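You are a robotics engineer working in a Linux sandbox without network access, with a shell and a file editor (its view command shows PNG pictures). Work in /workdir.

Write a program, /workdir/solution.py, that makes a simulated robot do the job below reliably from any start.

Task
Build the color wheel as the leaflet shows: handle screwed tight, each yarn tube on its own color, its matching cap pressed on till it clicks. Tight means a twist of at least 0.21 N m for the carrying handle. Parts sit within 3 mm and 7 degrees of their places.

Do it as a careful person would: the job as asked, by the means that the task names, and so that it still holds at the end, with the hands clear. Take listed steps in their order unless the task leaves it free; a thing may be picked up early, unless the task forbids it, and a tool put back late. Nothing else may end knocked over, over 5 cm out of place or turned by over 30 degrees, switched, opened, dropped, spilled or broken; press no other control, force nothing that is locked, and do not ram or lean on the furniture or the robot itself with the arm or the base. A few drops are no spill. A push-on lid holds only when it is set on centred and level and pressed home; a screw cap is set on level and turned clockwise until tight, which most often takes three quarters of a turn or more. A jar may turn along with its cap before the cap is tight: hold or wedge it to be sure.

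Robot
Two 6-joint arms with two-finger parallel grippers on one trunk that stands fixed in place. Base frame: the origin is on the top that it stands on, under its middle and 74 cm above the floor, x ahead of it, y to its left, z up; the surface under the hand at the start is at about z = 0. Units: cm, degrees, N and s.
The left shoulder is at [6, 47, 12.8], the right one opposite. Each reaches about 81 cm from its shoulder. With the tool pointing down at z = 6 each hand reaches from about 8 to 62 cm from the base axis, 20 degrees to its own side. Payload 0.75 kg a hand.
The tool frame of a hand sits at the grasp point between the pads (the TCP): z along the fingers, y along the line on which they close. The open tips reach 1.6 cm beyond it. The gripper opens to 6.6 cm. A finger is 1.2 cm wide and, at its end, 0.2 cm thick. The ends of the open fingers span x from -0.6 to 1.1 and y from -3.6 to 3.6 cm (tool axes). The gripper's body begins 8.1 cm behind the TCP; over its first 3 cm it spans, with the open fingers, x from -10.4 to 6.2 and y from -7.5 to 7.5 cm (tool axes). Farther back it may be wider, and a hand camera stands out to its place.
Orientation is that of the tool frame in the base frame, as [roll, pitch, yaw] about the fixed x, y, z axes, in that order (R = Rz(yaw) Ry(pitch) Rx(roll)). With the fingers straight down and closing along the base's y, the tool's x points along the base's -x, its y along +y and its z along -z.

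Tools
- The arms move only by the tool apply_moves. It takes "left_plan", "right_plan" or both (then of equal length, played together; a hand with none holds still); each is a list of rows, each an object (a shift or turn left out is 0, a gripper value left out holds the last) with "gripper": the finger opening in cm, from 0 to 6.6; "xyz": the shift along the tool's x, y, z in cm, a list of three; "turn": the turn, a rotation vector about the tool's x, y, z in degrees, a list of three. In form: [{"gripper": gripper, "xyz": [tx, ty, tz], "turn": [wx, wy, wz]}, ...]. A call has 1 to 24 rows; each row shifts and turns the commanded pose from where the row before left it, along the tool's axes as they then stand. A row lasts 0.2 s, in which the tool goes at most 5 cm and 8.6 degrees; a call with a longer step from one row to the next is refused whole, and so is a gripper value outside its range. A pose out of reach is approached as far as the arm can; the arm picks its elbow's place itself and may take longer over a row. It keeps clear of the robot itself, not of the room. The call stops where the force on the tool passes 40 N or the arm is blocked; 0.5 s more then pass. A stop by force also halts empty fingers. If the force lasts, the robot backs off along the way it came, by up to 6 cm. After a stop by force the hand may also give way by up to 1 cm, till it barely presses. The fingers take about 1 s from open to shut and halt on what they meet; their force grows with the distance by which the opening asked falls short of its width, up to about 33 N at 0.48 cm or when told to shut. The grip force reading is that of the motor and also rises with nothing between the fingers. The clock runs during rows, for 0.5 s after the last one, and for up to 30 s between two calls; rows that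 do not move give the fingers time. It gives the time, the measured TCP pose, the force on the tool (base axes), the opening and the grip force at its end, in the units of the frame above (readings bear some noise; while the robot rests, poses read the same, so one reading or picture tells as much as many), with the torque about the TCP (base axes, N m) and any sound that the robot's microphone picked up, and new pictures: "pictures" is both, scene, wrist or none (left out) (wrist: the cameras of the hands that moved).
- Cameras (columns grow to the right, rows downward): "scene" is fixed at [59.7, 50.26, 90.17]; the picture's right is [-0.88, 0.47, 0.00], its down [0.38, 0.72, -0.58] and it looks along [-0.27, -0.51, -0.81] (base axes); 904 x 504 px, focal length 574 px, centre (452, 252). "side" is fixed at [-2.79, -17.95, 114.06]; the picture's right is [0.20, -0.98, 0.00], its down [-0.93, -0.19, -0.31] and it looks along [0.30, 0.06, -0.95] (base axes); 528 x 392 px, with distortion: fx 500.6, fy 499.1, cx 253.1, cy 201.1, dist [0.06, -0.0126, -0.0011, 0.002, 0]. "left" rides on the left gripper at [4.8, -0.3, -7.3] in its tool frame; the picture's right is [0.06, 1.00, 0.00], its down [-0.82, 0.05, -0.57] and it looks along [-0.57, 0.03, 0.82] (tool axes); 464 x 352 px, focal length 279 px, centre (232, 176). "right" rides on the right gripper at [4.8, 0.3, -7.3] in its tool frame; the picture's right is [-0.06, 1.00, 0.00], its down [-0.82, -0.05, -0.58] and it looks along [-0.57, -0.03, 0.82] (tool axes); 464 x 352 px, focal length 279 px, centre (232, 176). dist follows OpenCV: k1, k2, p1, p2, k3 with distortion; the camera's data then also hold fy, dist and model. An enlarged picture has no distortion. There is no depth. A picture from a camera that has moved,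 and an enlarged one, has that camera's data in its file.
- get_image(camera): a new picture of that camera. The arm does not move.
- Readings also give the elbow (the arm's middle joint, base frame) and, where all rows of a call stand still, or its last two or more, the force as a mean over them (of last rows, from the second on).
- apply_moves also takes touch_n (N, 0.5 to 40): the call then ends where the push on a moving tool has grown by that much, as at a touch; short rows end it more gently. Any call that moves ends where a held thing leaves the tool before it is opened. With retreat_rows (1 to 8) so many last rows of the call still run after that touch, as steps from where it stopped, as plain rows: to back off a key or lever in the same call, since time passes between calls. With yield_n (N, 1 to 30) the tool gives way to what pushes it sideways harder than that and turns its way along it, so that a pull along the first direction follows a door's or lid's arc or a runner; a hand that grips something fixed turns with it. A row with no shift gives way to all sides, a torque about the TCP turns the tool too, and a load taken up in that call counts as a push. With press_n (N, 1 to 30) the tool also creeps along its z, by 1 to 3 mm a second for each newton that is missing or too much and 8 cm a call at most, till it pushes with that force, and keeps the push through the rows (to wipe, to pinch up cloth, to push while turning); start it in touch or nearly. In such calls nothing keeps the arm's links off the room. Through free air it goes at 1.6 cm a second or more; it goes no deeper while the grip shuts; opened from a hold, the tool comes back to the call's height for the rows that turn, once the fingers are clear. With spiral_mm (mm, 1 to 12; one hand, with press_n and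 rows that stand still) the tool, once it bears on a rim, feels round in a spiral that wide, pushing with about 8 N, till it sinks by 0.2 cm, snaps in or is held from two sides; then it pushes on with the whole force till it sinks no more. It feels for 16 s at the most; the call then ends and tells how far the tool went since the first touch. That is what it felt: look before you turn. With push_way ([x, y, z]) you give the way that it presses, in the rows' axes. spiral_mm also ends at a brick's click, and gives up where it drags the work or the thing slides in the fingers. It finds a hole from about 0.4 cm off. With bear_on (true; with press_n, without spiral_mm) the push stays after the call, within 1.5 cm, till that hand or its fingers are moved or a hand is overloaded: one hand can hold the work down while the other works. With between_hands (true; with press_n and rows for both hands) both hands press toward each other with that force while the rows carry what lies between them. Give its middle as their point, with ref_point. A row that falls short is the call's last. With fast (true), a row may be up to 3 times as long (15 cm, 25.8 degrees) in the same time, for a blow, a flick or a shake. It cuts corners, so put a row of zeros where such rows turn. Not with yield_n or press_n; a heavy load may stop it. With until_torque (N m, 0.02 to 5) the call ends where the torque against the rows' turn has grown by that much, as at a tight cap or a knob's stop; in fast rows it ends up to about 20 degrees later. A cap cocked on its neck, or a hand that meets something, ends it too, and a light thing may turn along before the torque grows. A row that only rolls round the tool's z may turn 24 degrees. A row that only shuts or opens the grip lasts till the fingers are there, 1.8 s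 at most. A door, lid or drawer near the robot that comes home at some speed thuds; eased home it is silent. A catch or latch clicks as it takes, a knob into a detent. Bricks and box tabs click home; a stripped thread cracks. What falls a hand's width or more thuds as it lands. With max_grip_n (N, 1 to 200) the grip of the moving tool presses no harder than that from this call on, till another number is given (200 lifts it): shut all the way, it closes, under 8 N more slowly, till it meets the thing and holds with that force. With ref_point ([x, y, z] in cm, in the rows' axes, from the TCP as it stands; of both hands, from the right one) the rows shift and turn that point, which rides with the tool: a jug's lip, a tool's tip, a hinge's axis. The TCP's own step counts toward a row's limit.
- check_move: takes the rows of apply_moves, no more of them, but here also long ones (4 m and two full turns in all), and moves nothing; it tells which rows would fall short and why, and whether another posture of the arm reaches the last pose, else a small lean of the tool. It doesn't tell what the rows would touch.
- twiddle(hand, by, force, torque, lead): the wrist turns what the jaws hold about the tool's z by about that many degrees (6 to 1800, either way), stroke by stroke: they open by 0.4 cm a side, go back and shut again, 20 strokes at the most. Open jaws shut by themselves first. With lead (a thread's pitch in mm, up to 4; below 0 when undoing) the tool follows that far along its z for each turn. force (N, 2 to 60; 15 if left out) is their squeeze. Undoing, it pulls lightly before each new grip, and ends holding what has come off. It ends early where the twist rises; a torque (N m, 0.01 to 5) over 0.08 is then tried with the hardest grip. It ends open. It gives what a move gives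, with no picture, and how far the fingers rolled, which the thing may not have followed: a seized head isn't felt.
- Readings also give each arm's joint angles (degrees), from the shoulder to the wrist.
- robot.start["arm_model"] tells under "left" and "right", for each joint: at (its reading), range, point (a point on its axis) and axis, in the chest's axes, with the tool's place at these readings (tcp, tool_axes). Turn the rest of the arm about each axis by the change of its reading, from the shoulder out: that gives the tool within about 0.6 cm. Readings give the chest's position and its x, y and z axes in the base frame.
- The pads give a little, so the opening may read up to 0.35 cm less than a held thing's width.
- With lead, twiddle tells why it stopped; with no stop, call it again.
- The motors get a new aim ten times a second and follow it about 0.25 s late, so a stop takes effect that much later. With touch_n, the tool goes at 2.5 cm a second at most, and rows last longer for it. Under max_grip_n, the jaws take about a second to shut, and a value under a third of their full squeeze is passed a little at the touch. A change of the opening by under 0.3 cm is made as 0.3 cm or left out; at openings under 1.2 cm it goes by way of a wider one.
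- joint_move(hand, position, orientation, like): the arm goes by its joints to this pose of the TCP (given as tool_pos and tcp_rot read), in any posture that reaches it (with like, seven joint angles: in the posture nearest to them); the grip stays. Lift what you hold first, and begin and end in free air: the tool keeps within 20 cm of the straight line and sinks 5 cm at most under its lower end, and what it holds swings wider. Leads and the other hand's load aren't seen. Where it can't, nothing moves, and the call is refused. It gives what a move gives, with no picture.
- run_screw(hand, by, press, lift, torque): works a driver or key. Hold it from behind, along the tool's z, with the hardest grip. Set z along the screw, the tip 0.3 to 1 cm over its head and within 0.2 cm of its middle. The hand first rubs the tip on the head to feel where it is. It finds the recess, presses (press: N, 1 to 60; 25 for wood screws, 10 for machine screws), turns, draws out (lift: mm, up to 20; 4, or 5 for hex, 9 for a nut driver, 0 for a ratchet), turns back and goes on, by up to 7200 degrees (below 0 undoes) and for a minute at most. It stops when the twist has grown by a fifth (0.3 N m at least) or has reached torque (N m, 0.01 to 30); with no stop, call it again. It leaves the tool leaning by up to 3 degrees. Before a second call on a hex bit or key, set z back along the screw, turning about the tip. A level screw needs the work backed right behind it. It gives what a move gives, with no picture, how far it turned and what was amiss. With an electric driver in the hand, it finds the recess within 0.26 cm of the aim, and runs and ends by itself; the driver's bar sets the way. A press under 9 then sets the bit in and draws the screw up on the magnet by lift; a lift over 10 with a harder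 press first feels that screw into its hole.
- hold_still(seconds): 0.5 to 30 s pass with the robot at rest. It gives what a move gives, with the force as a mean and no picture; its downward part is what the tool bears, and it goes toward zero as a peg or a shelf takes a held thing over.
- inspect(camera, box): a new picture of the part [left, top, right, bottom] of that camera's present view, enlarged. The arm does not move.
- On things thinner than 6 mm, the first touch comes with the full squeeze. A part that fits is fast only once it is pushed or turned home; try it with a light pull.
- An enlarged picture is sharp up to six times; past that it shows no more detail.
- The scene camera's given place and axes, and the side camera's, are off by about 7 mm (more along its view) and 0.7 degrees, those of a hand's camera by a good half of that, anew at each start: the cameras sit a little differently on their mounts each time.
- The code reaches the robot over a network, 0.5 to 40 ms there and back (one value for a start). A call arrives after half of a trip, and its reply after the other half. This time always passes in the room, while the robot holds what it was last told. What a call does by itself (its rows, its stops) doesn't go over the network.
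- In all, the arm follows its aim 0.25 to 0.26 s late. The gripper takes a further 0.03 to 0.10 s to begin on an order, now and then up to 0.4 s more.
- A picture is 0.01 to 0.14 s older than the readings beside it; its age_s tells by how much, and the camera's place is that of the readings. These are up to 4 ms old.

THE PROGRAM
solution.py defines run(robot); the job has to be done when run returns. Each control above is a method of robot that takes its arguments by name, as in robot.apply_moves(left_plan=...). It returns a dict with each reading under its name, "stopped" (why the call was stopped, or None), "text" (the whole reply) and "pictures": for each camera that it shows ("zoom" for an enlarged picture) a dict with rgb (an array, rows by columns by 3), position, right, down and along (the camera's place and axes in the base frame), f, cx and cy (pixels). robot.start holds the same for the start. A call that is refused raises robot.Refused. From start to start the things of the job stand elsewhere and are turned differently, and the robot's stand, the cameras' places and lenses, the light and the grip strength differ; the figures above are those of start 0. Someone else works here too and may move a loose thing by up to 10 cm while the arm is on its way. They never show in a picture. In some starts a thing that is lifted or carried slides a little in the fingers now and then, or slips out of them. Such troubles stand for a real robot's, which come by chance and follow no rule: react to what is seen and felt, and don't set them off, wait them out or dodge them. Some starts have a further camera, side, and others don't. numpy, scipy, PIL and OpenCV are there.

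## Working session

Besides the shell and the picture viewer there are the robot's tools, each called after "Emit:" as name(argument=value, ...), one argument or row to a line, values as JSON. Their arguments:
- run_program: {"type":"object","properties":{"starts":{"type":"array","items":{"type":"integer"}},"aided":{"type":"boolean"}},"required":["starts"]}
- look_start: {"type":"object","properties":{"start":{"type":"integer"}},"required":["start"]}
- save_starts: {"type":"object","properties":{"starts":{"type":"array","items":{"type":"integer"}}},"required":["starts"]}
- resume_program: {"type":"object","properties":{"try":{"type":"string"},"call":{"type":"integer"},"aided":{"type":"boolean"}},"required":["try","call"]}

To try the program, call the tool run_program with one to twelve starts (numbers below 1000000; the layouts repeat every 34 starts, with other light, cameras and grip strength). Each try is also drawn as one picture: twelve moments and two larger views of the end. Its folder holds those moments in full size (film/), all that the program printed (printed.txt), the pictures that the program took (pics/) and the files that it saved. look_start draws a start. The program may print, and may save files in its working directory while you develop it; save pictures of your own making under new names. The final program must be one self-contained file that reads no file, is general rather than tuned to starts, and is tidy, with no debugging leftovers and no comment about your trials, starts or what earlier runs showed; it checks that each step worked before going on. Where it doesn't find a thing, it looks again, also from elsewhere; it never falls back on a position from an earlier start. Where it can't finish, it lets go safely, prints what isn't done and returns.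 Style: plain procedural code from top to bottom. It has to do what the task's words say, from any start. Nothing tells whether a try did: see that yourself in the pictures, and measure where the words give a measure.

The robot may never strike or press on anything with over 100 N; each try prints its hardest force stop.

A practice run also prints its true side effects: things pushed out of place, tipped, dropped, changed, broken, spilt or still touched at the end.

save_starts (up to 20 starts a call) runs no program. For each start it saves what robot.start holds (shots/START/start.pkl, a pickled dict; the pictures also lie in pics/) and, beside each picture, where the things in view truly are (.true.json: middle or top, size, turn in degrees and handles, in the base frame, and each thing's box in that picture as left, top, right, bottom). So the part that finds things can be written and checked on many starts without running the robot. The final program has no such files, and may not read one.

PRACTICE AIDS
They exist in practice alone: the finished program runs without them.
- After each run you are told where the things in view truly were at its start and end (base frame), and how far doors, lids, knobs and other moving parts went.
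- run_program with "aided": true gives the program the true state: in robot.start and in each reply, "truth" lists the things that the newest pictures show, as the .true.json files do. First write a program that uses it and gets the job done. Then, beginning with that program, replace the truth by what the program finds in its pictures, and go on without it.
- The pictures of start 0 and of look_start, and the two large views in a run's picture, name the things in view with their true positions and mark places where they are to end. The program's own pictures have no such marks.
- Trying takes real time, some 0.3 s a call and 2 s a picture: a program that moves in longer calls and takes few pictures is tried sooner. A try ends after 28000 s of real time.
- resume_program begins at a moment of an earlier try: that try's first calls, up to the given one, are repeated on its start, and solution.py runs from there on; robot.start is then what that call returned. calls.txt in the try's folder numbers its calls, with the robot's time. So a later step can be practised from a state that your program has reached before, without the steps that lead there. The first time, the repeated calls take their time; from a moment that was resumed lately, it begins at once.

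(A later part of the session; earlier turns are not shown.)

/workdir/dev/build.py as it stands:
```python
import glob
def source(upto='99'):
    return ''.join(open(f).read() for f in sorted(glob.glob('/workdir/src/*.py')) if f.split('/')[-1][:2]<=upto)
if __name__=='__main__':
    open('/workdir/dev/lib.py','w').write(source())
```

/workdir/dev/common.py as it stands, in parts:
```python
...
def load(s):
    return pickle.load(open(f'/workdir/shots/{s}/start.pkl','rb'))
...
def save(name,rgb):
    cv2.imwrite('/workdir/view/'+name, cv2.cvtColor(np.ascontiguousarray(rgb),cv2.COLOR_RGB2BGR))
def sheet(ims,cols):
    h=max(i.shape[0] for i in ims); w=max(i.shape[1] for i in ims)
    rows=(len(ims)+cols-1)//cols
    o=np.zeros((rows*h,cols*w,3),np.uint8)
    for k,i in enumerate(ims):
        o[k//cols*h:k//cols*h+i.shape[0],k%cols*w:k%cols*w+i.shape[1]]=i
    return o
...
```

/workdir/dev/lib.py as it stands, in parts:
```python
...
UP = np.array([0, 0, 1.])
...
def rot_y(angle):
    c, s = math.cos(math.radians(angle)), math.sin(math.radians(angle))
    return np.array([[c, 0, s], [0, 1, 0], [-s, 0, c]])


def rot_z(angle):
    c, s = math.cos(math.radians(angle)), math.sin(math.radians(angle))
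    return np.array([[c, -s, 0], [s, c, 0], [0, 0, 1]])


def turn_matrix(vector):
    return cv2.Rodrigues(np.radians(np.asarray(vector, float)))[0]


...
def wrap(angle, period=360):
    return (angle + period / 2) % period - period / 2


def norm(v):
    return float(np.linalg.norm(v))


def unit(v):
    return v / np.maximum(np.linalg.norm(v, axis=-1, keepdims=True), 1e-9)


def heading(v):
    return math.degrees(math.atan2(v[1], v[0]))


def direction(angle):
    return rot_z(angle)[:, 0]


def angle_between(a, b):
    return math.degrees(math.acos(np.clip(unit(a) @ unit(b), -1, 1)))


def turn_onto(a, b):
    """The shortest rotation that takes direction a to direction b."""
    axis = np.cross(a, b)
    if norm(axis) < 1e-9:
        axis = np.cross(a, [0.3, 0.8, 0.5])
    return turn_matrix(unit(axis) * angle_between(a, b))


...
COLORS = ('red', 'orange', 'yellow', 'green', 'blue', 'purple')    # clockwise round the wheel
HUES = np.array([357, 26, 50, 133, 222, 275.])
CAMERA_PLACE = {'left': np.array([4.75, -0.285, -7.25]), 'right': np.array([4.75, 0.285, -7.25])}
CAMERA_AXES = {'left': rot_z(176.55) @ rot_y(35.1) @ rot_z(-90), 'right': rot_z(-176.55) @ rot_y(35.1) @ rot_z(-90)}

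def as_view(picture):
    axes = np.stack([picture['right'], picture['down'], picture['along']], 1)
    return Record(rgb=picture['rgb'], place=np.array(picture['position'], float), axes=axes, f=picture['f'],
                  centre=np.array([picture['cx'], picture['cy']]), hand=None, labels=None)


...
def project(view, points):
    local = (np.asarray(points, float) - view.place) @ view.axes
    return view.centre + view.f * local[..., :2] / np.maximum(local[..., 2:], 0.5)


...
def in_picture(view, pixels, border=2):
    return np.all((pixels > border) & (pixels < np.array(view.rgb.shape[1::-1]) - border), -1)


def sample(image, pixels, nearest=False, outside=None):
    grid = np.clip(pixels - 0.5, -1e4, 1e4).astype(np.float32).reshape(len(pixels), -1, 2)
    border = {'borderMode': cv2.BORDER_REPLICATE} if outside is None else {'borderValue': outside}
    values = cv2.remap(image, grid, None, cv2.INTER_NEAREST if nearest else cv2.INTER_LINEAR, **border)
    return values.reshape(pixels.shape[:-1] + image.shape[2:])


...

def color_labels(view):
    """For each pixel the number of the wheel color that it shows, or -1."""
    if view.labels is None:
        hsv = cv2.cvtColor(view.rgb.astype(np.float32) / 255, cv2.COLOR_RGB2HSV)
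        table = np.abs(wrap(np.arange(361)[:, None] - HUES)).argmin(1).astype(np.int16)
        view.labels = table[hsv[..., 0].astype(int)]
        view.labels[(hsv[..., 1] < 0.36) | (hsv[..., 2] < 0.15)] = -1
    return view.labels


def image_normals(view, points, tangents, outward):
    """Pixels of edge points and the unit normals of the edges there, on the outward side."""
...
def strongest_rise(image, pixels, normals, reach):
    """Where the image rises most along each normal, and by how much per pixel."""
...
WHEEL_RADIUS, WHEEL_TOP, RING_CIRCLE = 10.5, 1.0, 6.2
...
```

View /workdir/view/a.png

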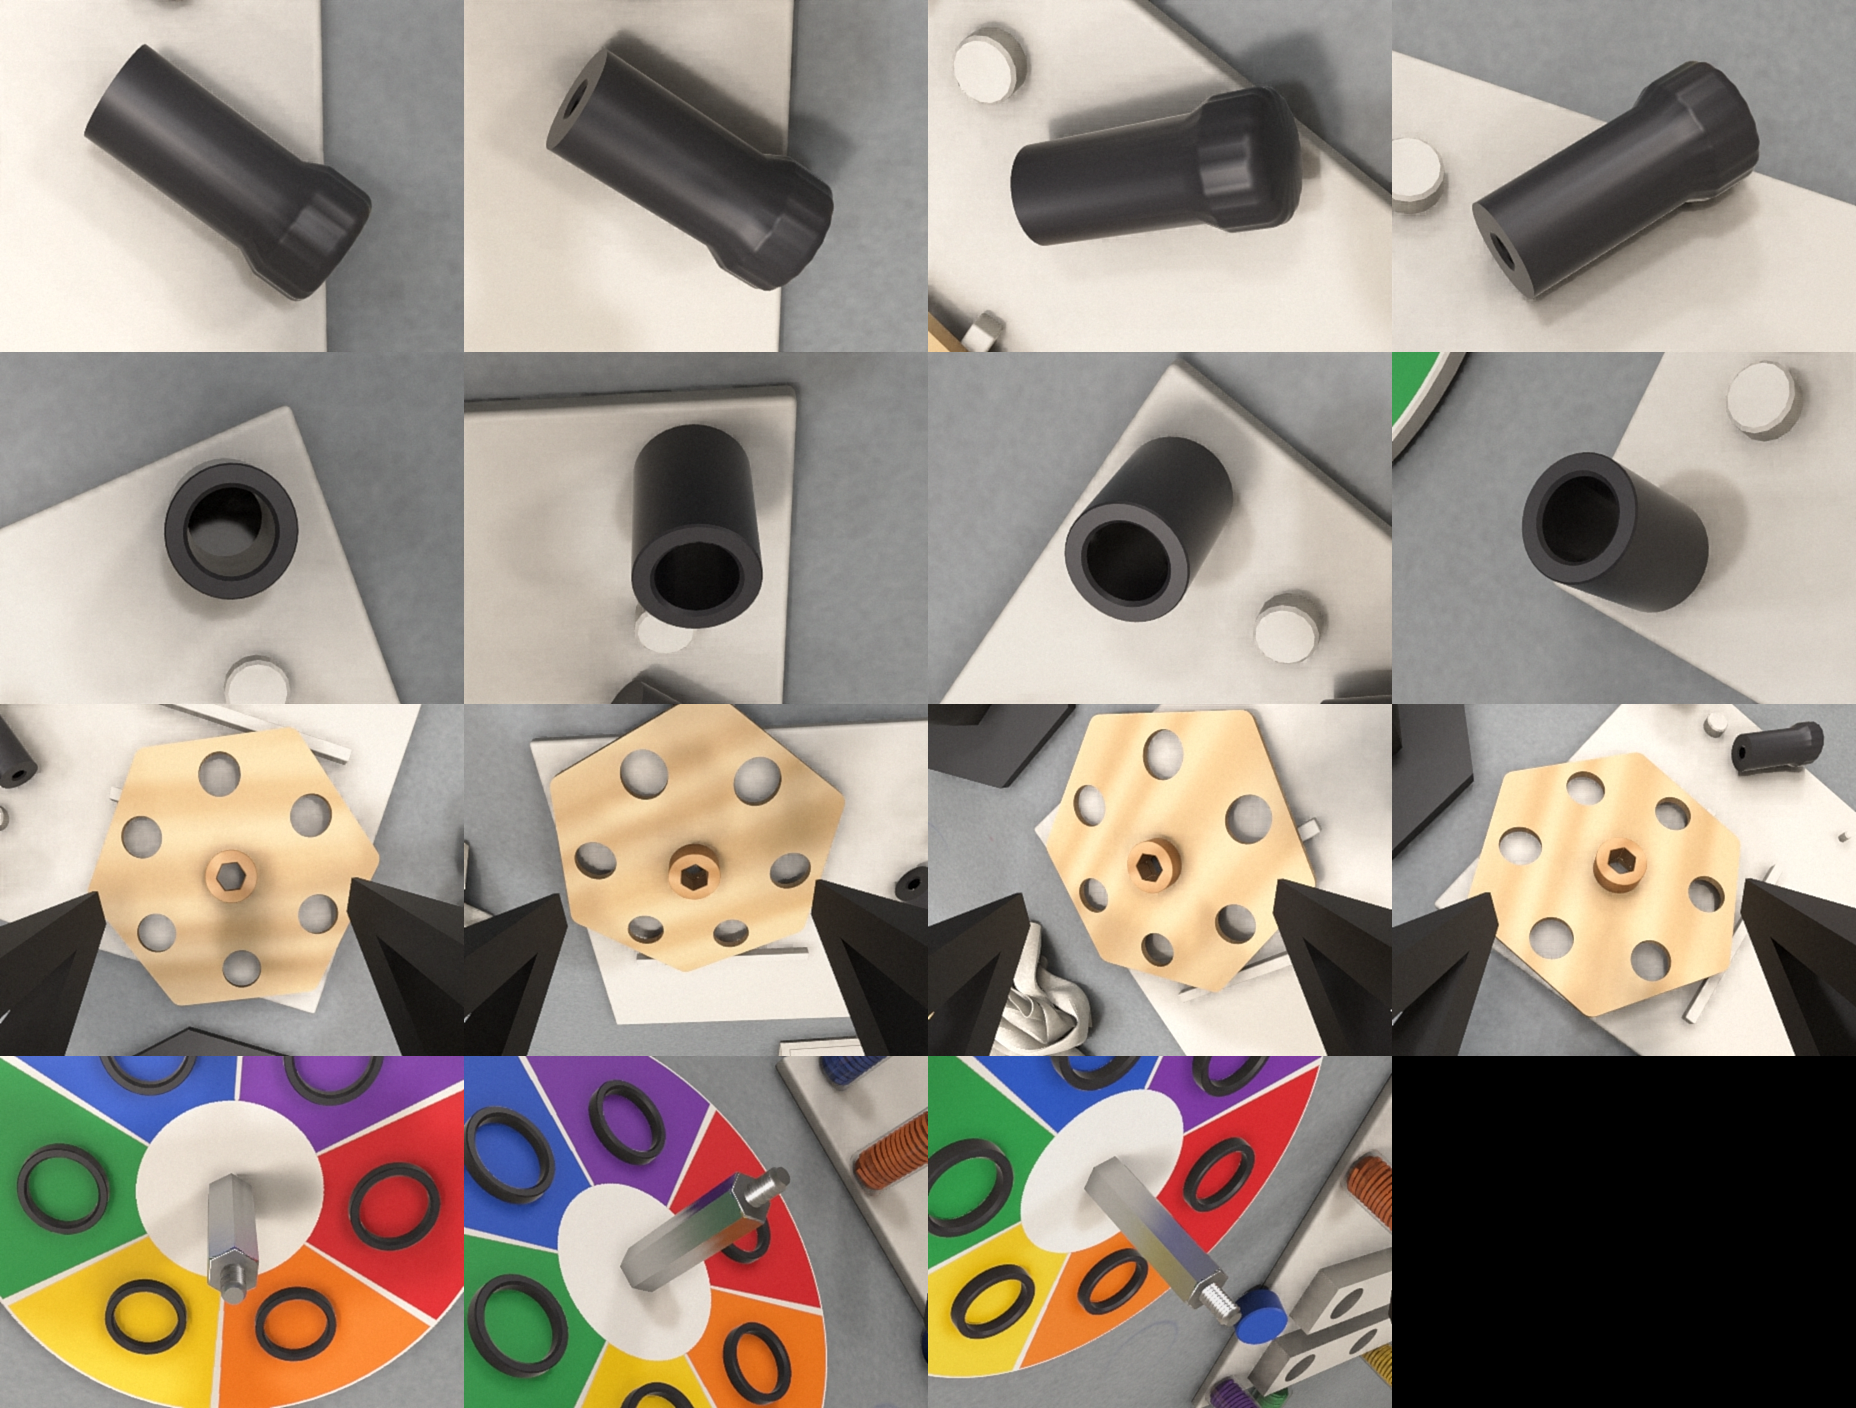

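View /workdir/view/b.png

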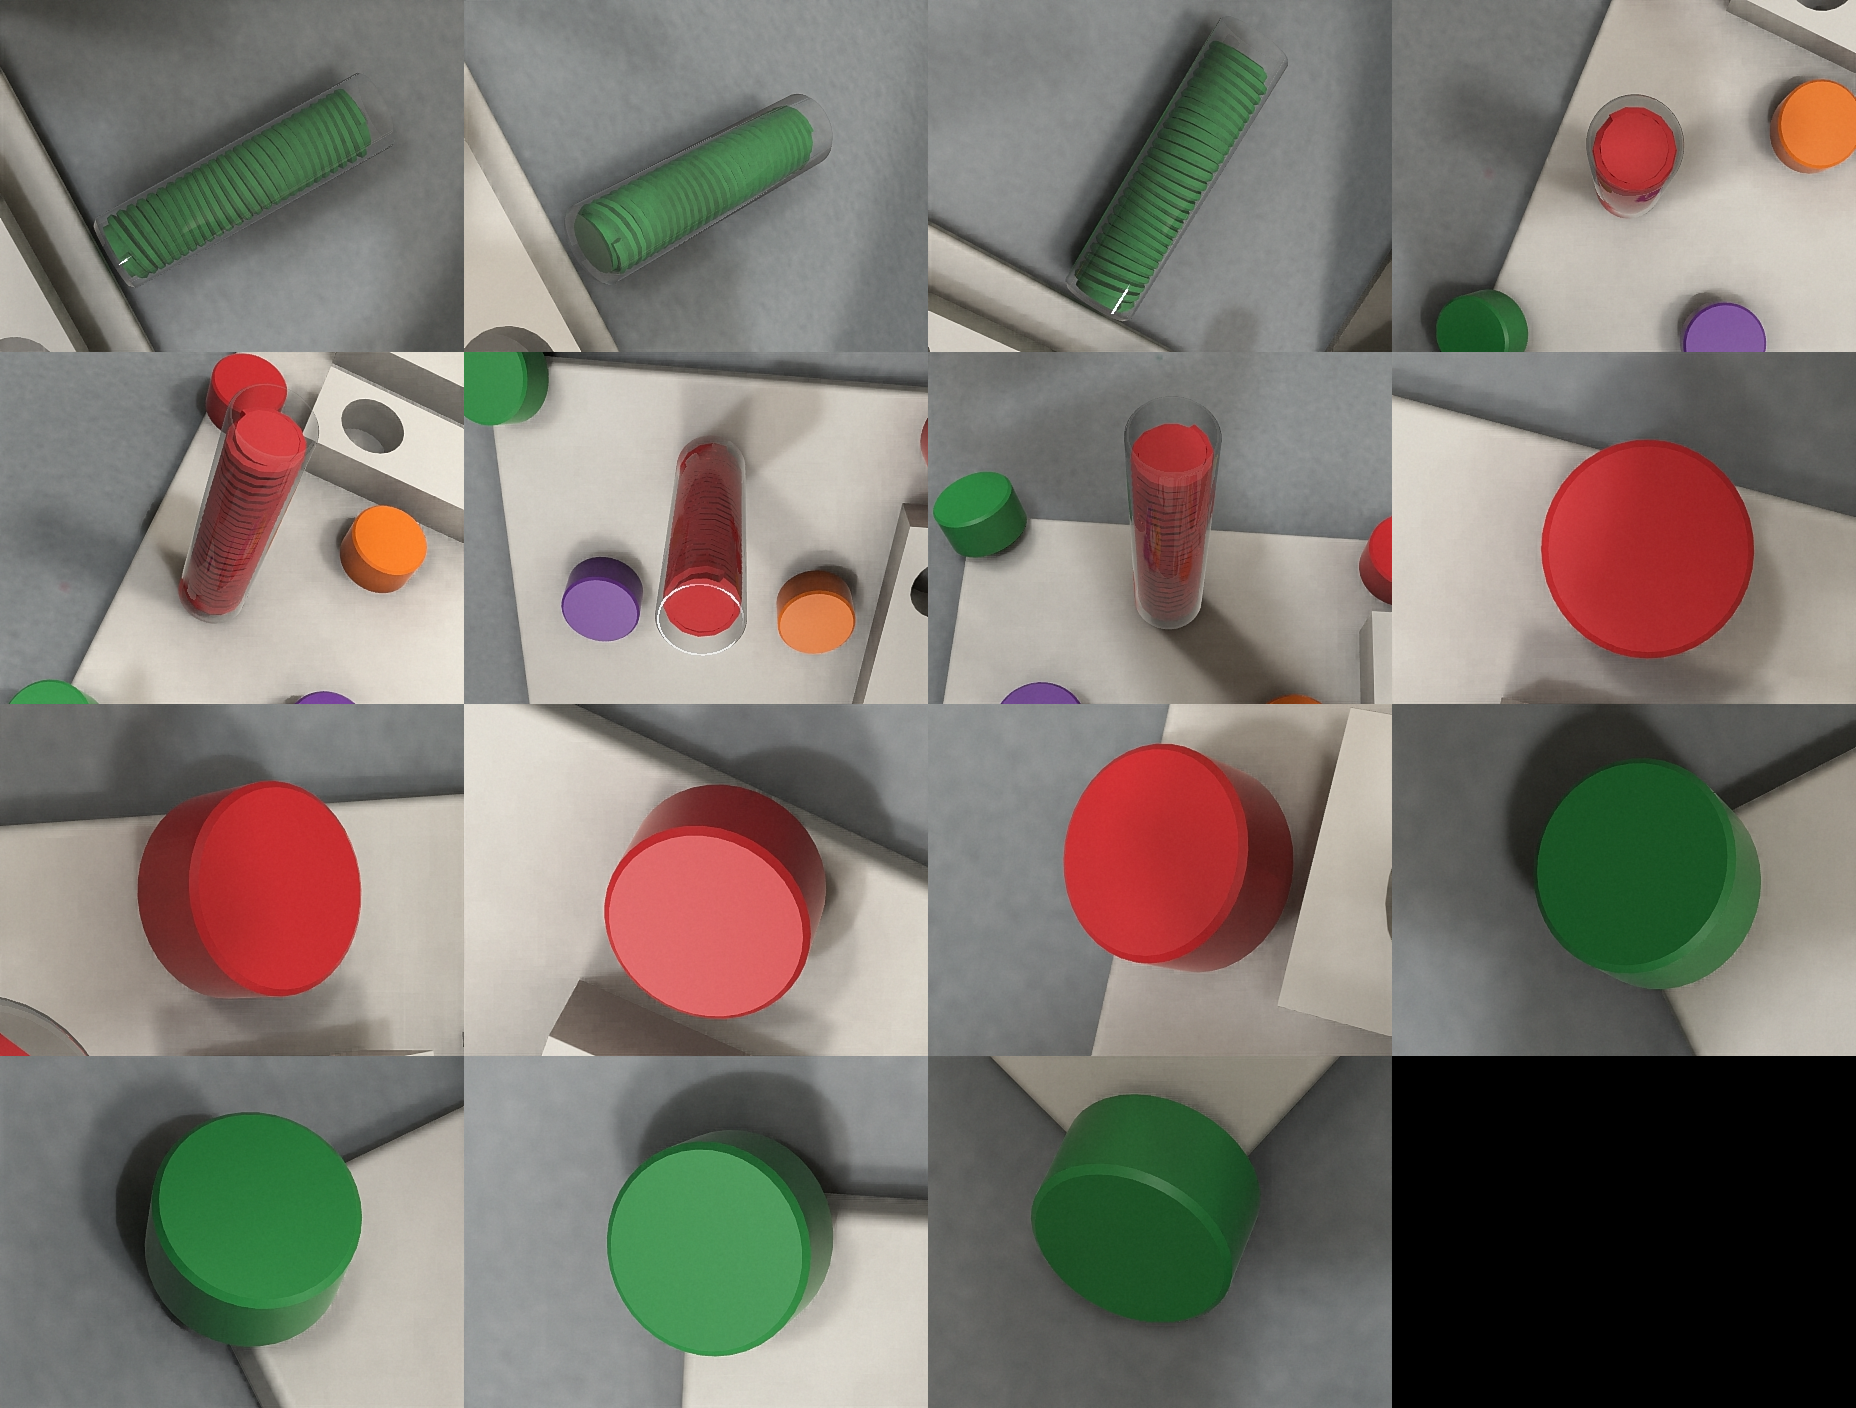

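View /workdir/view/c.png

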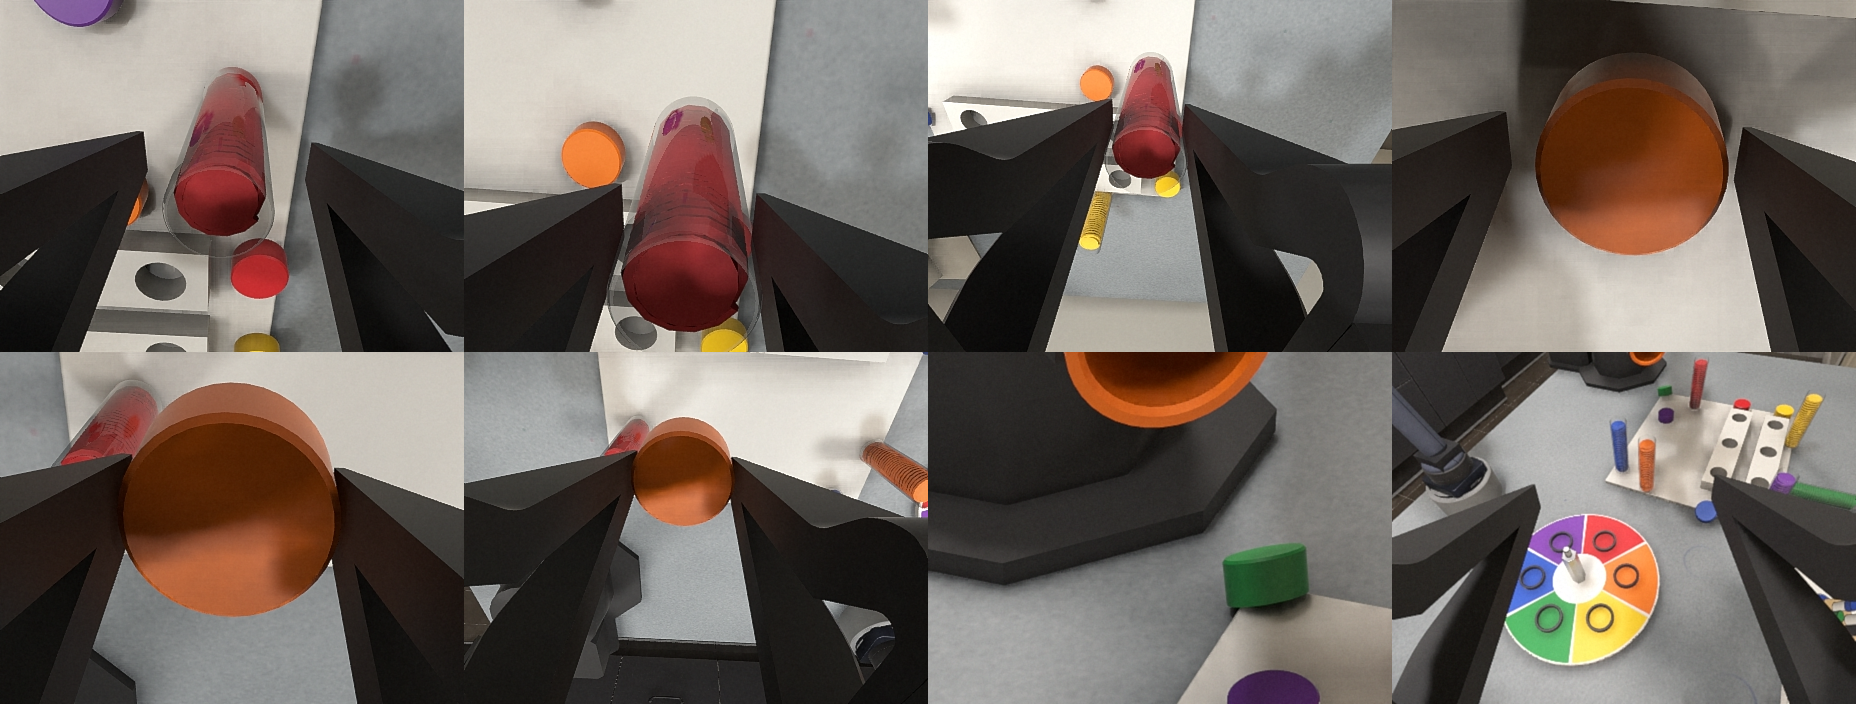

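```bash
cd /workdir; cat > src/50_parts.py <<'EOF'


# ---------------------------------------------------------------- the parts and their poses
#
# A part's z axis points up when it is in place; the plate's x axis points at one of its holes.
# Shapes are coaxial cylinders: radius, lower end, upper end.

BODY = {'tube': [(1.25, -4.75, 4.75)], 'cap': [(1.55, -0.8, 0.8)], 'spacer': [(1.5, -2.1, 2.1)],
        'handle': [(1.3, -3.3, 1.6), (1.6, 1.6, 3.3)], 'plate': [(9.3, -1.0, -0.4), (1.6, -0.4, 1.0)]}
VISIBLE = {**BODY, 'tube': [(1.03, -4.55, 3.7)], 'cap': [(1.55, -0.8, 0.72)],
           'handle': [(1.3, -3.3, 1.6), (1.6, 1.75, 3.1)]}
HOLE_RADIUS, PLATE_APOTHEM, PLATE_FACE = 1.335, 8.15, -0.4
FINGER_OUTLINE = np.array([[x, y, z] for z, xs, ys in ((1.75, (-0.35, 0.9), (0.0, 0.35)), (-3, (-2.1, 2.2), (0.35, 2.7)),
                                                       (-5, (-2.95, 2.95), (0.5, 3.2))) for x in xs for y in ys])


def new_part(kind, color, p=None, axes=None):
    name = kind if color is None else f'{color} {kind}'
    return Record(kind=kind, color=color, name=name, p=p, axes=axes, done=False)


def axes_along(up):
    return turn_onto(UP, unit(up))


def circle(radius, z, angles):
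    """Points, tangents and outward directions round a circle."""
    a = np.radians(angles)
    outward = np.stack([np.cos(a), np.sin(a), 0 * a], 1)
    return radius * outward + z * UP, np.cross(UP, outward), outward


def cylinder_edges(radius, low, high, eye):
    """Edges of a cylinder as seen from eye: points, tangents, outward ways and whether on the outline."""
    apart = math.hypot(eye[0], eye[1])
    half = math.degrees(math.acos(radius / apart)) if apart > radius else 0
    angles = np.arange(-177, 180, 6.)
    side_seen = np.abs(angles) < half
    pieces = []
    for z, sign in ((low, -1), (high, 1)):
        face_seen = (eye[2] - z) * sign > 0
        points, tangents, outward = circle(radius, z, heading(eye) + angles)
        keep = side_seen | face_seen
        pieces.append([x[keep] for x in (points, tangents, outward + sign * UP, side_seen ^ face_seen)])
    heights = np.arange(low + 0.15, high - 0.1, 0.25)[:, None]
    for side in (-half, half) if half > 20 else ():
        outward = direction(heading(eye) + side) + 0 * heights
        pieces.append([radius * outward + heights * UP, UP + 0 * heights, outward, heights[:, 0] < np.inf])
    return pieces


def plate_edges(eye):
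    pieces = []
    for k in range(6):
        middle = RING_CIRCLE * direction(60 * k)
        points, tangents, outward = circle(HOLE_RADIUS, PLATE_FACE, np.arange(0, 360, 15.))
        pieces.append([points + middle, tangents, -outward, outward @ (eye - middle) > 0])
        along = np.linspace(-3.8, 3.8, 12)[:, None]
        out, way = direction(60 * k) + 0 * along, direction(60 * k + 90) + 0 * along
        pieces.append([PLATE_APOTHEM * out + along * way + PLATE_FACE * UP, way, out, out @ eye < PLATE_APOTHEM + 3])
    points, tangents, outward = circle(*BODY['plate'][1][::2], np.arange(0, 360, 10.))
    return pieces + [[points, tangents, outward, points[:, 0] > np.inf]]


def cylinder_gaps(local, radius, low, high):
    """Signed distance of points (in a cylinder's own frame) from its surface."""
    side = np.hypot(local[..., 0], local[..., 1]) - radius
    end = np.abs(local[..., 2] - (low + high) / 2) - (high - low) / 2
    return np.hypot(np.maximum(side, 0), np.maximum(end, 0)) + np.minimum(np.maximum(side, end), 0)


def sight_blocked(eye, points, radius, low, high):
    """Whether the lines from eye to the points pass through a cylinder; all in its own frame."""
    d = points - eye
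    a = np.maximum((d[..., :2] ** 2).sum(-1), 1e-9)
    nearest = -(d[..., :2] @ eye[:2]) / a
    depth = np.sqrt(np.maximum(nearest ** 2 - (eye[:2] @ eye[:2] - radius ** 2) / a, 0))
    climb = np.where(np.abs(d[..., 2]) < 1e-9, 1e-9, d[..., 2])
    ends = (low - eye[2]) / climb, (high - eye[2]) / climb
    enter = np.maximum(np.maximum(nearest - depth, np.minimum(*ends)), 0)
    return enter < np.minimum(np.minimum(nearest + depth, np.maximum(*ends)), 1)


def hidden_by(part, eye, points, grow=0.0, shapes=BODY):
    eye, points = (eye - part.p) @ part.axes, (points - part.p) @ part.axes
    return np.any([sight_blocked(eye, points, r + grow, low - grow, high + grow)
                   for r, low, high in shapes[part.kind]], 0)


def open_area(view):
    """The pixels that the camera's own fingers leave free."""
    if view.free is None:
        view.free = np.ones(view.rgb.shape[:2], np.uint8)
        for side in (-1, 1) if view.hand else ():
            corners = (FINGER_OUTLINE + [0, view.width / 2 - 0.08, 0]) * [1, side, 1]
            pixels = project(view, view.tool[0] + corners @ view.tool[1].T)
            cv2.fillConvexPoly(view.free, cv2.convexHull(np.round(pixels).astype(np.int32)), 0)
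    return view.free


def likeness(view, part):
    """How much each pixel looks like the part's material, from 0 to 1."""
    key = part.color or part.kind
    if key not in view.likeness:
        hue, saturation, value = np.moveaxis(hsv_of(view), -1, 0)
        if part.color:
            near = np.exp(-(wrap(hue - HUES[COLORS.index(part.color)]) / HUE_WIDTHS[COLORS.index(part.color)]) ** 4)
            image = near * np.clip((saturation - 0.1) / 0.6, 0, 1) * np.clip(value / 0.15, 0, 1)
        elif part.kind == 'plate':
            image = np.exp(-(wrap(hue - 33) / 16) ** 4) * np.clip((saturation - 0.1) / 0.2, 0, 1)
        else:
            image = np.clip(np.log(0.75 / (value + 0.02)) / 1.4, 0, 1)
        view.likeness[key] = cv2.GaussianBlur(image.astype(np.float32), (0, 0), 0.7)
    return view.likeness[key]


def strongest_change(view, pixels, normals, reach):
    """The nearest strong change of color along each normal, whichever way it goes."""
    steps = np.arange(-reach - 1, reach + 1.01, 0.5)
    profile = sample(smoothed(view), pixels[:, None] + steps[None, :, None] * normals[:, None])
    change = np.linalg.norm(profile[:, 2:] - profile[:, :-2], axis=-1)
    best = (change * np.exp(-0.5 * (steps[1:-1] / reach) ** 2))[:, 1:-1].argmax(1) + 1
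    before, peak, after = (change[np.arange(len(pixels)), best + k] for k in (-1, 0, 1))
    shift = np.clip(0.5 * (before - after) / np.minimum(before - 2 * peak + after, -1e-6), -1, 1)
    return pixels + (steps[1:-1][best] + 0.5 * shift)[:, None] * normals, peak * (peak >= np.maximum(before, after))


def find_edges(view, part, reach, others):
    """Edges of a part within reach cm of its pose: its own points, their pixels, normals and how many were sought."""
    eye = (view.place - part.p) @ part.axes
    pieces = plate_edges(eye) if part.kind == 'plate' else [
        piece for shape in VISIBLE[part.kind] for piece in cylinder_edges(*shape, eye)]
    local, tangents, outward, outline = (np.concatenate(x) for x in zip(*pieces))
    points = part.p + local @ part.axes.T
    pixels, normals = image_normals(view, points, tangents @ part.axes.T, outward @ part.axes.T)
    keep = in_picture(view, pixels, 4) & (sample(open_area(view), pixels, True, 0) > 0)
    if part.kind == 'plate':
        keep &= ~sight_blocked(eye, local, 1.7, -0.3, 0.9) | (local[:, 2] > 0)
    else:
        keep &= ~hidden_by(part, view.place, points, -0.03, VISIBLE)
    for other in others:
        keep &= ~hidden_by(other, view.place, points, 0.1)
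    exact = reach < 0.12 and part.kind != 'tube'
    keep &= outline | exact
    if keep.sum() < 3:
        return np.zeros((0, 3)), np.zeros((0, 2)), np.zeros((0, 2)), 0
    local, pixels, normals = local[keep], pixels[keep], normals[keep]
    reach = max(2, round(reach * view.f / norm(eye)))
    if exact:
        found, rise = strongest_change(view, pixels, normals, reach)
        good = rise > 0.025
    else:
        found, rise = strongest_rise(-likeness(view, part), pixels, normals, reach)
        good = rise > 0.04
    good &= sample(open_area(view), found, True, 0) > 0
    return local[good], found[good], normals[good], len(local)


def fit_pose(part, views, others=(), reaches=(0.8, 0.4, 0.2, 0.1, 0.06), belief=None):
    """Move a part's pose onto its edges in the views; gives the share of them that agree with it.

    belief(p, axes) gives the weighted misses of what else is known about the pose."""
    share = 0.0
    for reach in reaches:
        edges = [find_edges(view, part, reach, others) for view in views]
        if sum(len(e[0]) for e in edges) < 15:
            return 0.0
        scales = [norm(view.place - part.p) / view.f for view in views]

        def pose(x):
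            return part.p + x[:3], turn_matrix(x[3:] * 10) @ part.axes

        def misses(x):
            p, axes = pose(x)
            return np.concatenate([((project(view, p + local @ axes.T) - found) * normals).sum(1) * scale
                                   for view, scale, (local, found, normals, _) in zip(views, scales, edges)])

        def residuals(x):
            scaled = misses(x) / (0.25 * reach)
            known = belief(*pose(x)) if belief else []
            return np.concatenate([0.5 * np.sign(scaled) * np.sqrt(np.log1p(scaled ** 2)), x / 1.5, known])

        x = least_squares(residuals, np.zeros(6), max_nfev=10).x
        share = (np.abs(misses(x)) < 0.05 + max(scales)).sum() / sum(e[3] for e in edges)
        part.p, part.axes = pose(x)
    return share
EOF
python - <<'EOF'
import re
s=open('/workdir/src/30_camera.py').read()
s=s.replace("""HUES = np.array([357, 26, 50, 133, 222, 275.])
""","""HUES = np.array([357, 26, 50, 133, 222, 275.])
HUE_WIDTHS = np.array([17, 13, 13, 40, 26, 28.])
""")
s=s.replace("""hand=None, labels=None)""","""hand=None, balance=np.ones(3),
                  hsv=None, smooth=None, labels=None, free=None, likeness={})""")
s=s.replace("""def color_labels(view):""",'''def hsv_of(view):
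    if view.hsv is None:
        view.hsv = cv2.cvtColor((view.rgb * view.balance / 255).astype(np.float32), cv2.COLOR_RGB2HSV)
    return view.hsv


def smoothed(view):
    if view.smooth is None:
        view.smooth = cv2.GaussianBlur(np.sqrt(view.rgb.astype(np.float32) / 255), (0, 0), 0.7) * 1.5
    return view.smooth


def color_labels(view):''')
s=s.replace("""        hsv = cv2.cvtColor(view.rgb.astype(np.float32) / 255, cv2.COLOR_RGB2HSV)
        table""","""        hsv = hsv_of(view)
        table""")
open('/workdir/src/30_camera.py','w').write(s)
EOF
python dev/build.py; cd dev; cat > vis.py <<'EOF'
from lib import *; import lib, common as cm, pickle
np.set_printoptions(precision=2,suppress=True,linewidth=200)
def fresh(v):
    v.hsv=v.smooth=v.labels=v.free=None; v.likeness={}
    if not hasattr(v,'balance'): v.balance=np.ones(3)
    return v
def draw(v,part,reach=0.06,others=(),k=1.5,im=None):
    if im is None:
        im=cv2.resize(v.rgb,None,fx=k,fy=k,interpolation=cv2.INTER_CUBIC)
        cs,_=cv2.findContours(open_area(v),cv2.RETR_LIST,cv2.CHAIN_APPROX_SIMPLE); cv2.drawContours(im,[(c*k).astype(np.int32) for c in cs],-1,(0,120,255),1)
    loc,found,n,_=find_edges(v,part,reach,others)
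    eye=(v.place-part.p)@part.axes
    pieces=plate_edges(eye) if part.kind=='plate' else [p for s in VISIBLE[part.kind] for p in cylinder_edges(*s,eye)]
    P=np.concatenate([p[0] for p in pieces])
    for u in project(v,part.p+P@part.axes.T)*k: cv2.circle(im,(int(u[0]),int(u[1])),1,(0,255,255),-1)
    for u in found*k: cv2.circle(im,(int(u[0]),int(u[1])),1,(255,0,255),-1)
    return im
def part_of(n,t):
    w=n.split(); kind={'tube':'tube','cap':'cap','spacer':'spacer','handle':'handle','plate':'plate'}[w[-1]]
    return new_part(kind,w[0] if w[0] in COLORS else None,np.array(t['centre'],float),np.eye(3))
EOF
cat > v2.py <<'EOF'
from vis import *
V=pickle.load(open('../runs/008_start6/views.pkl','rb')); T=pickle.load(open('../runs/008_start6/cal.pkl','rb'))['T']
ims=[]
import time
for n in ['carrying handle','long spacer','tube guide plate','green yarn tube','red yarn tube','red tube cap','green tube cap']:
    vs=[fresh(v) for v in V[n]]; t=T[n]; best=None
    for h in (range(0,360,30) if t['tilt']>10 else [0]):
        p=part_of(n,t); p.axes=rot_z(h)@rot_y(t['tilt']) if t['tilt']>10 else rot_z(t['yaw']+30)
        t0=time.time(); s=fit_pose(p,vs); dt=time.time()-t0
        if best is None or s>best[0]: best=(s,p)
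    s,p=best; print(n,round(s,2),p.p,t['centre'],'tilt',round(angle_between(p.axes[:,2],UP),1),t['tilt'],'head',round(heading(p.axes[:,2])),round(heading(p.axes[:,0]),1),t['yaw'],round(dt,2))
    V[n]=(vs,p); ims+=[draw(v,p) for v in vs[1:3]]
pickle.dump(V,open('v2.pkl','wb'))
cm.save('a.png',cm.sheet(ims[:6],3)); cm.save('b.png',cm.sheet(ims[6:12],3))
EOF
python v2.py
```

```text
carrying handle 0.43 [ 31.06 -25.58   2.19] [31.2, -25.5, 2.3] tilt 86.9 87 head 51 138.4 -128.0 0.06
long spacer 0.71 [ 21.63 -25.59   2.83] [21.8, -25.6, 2.9] tilt 0.5 0 head -126 6.3 -21.0 0.11
tube guide plate 0.51 [ 26.77 -42.57   2.41] [27.1, -42.5, 2.4] tilt 3.8 5 head 178 -36.6 -66.0 0.16
green yarn tube 0.87 [51.64 19.46  1.33] [51.9, 19.7, 1.2] tilt 88.8 90 head -178 -138.2 -88.0 0.04
red yarn tube 0.81 [27.98 35.7   5.82] [27.6, 35.8, 5.6] tilt 0.8 0 head -57 92.3 62.0 0.11
red tube cap 0.91 [36.85 37.55  1.52] [36.4, 37.7, 1.6] tilt 0.5 0 head -106 3.2 -23.0 0.12
green tube cap 0.85 [20.76 38.68  1.23] [20.3, 38.7, 1.3] tilt 23.1 24 head 132 130.9 -142.0 0.06
```

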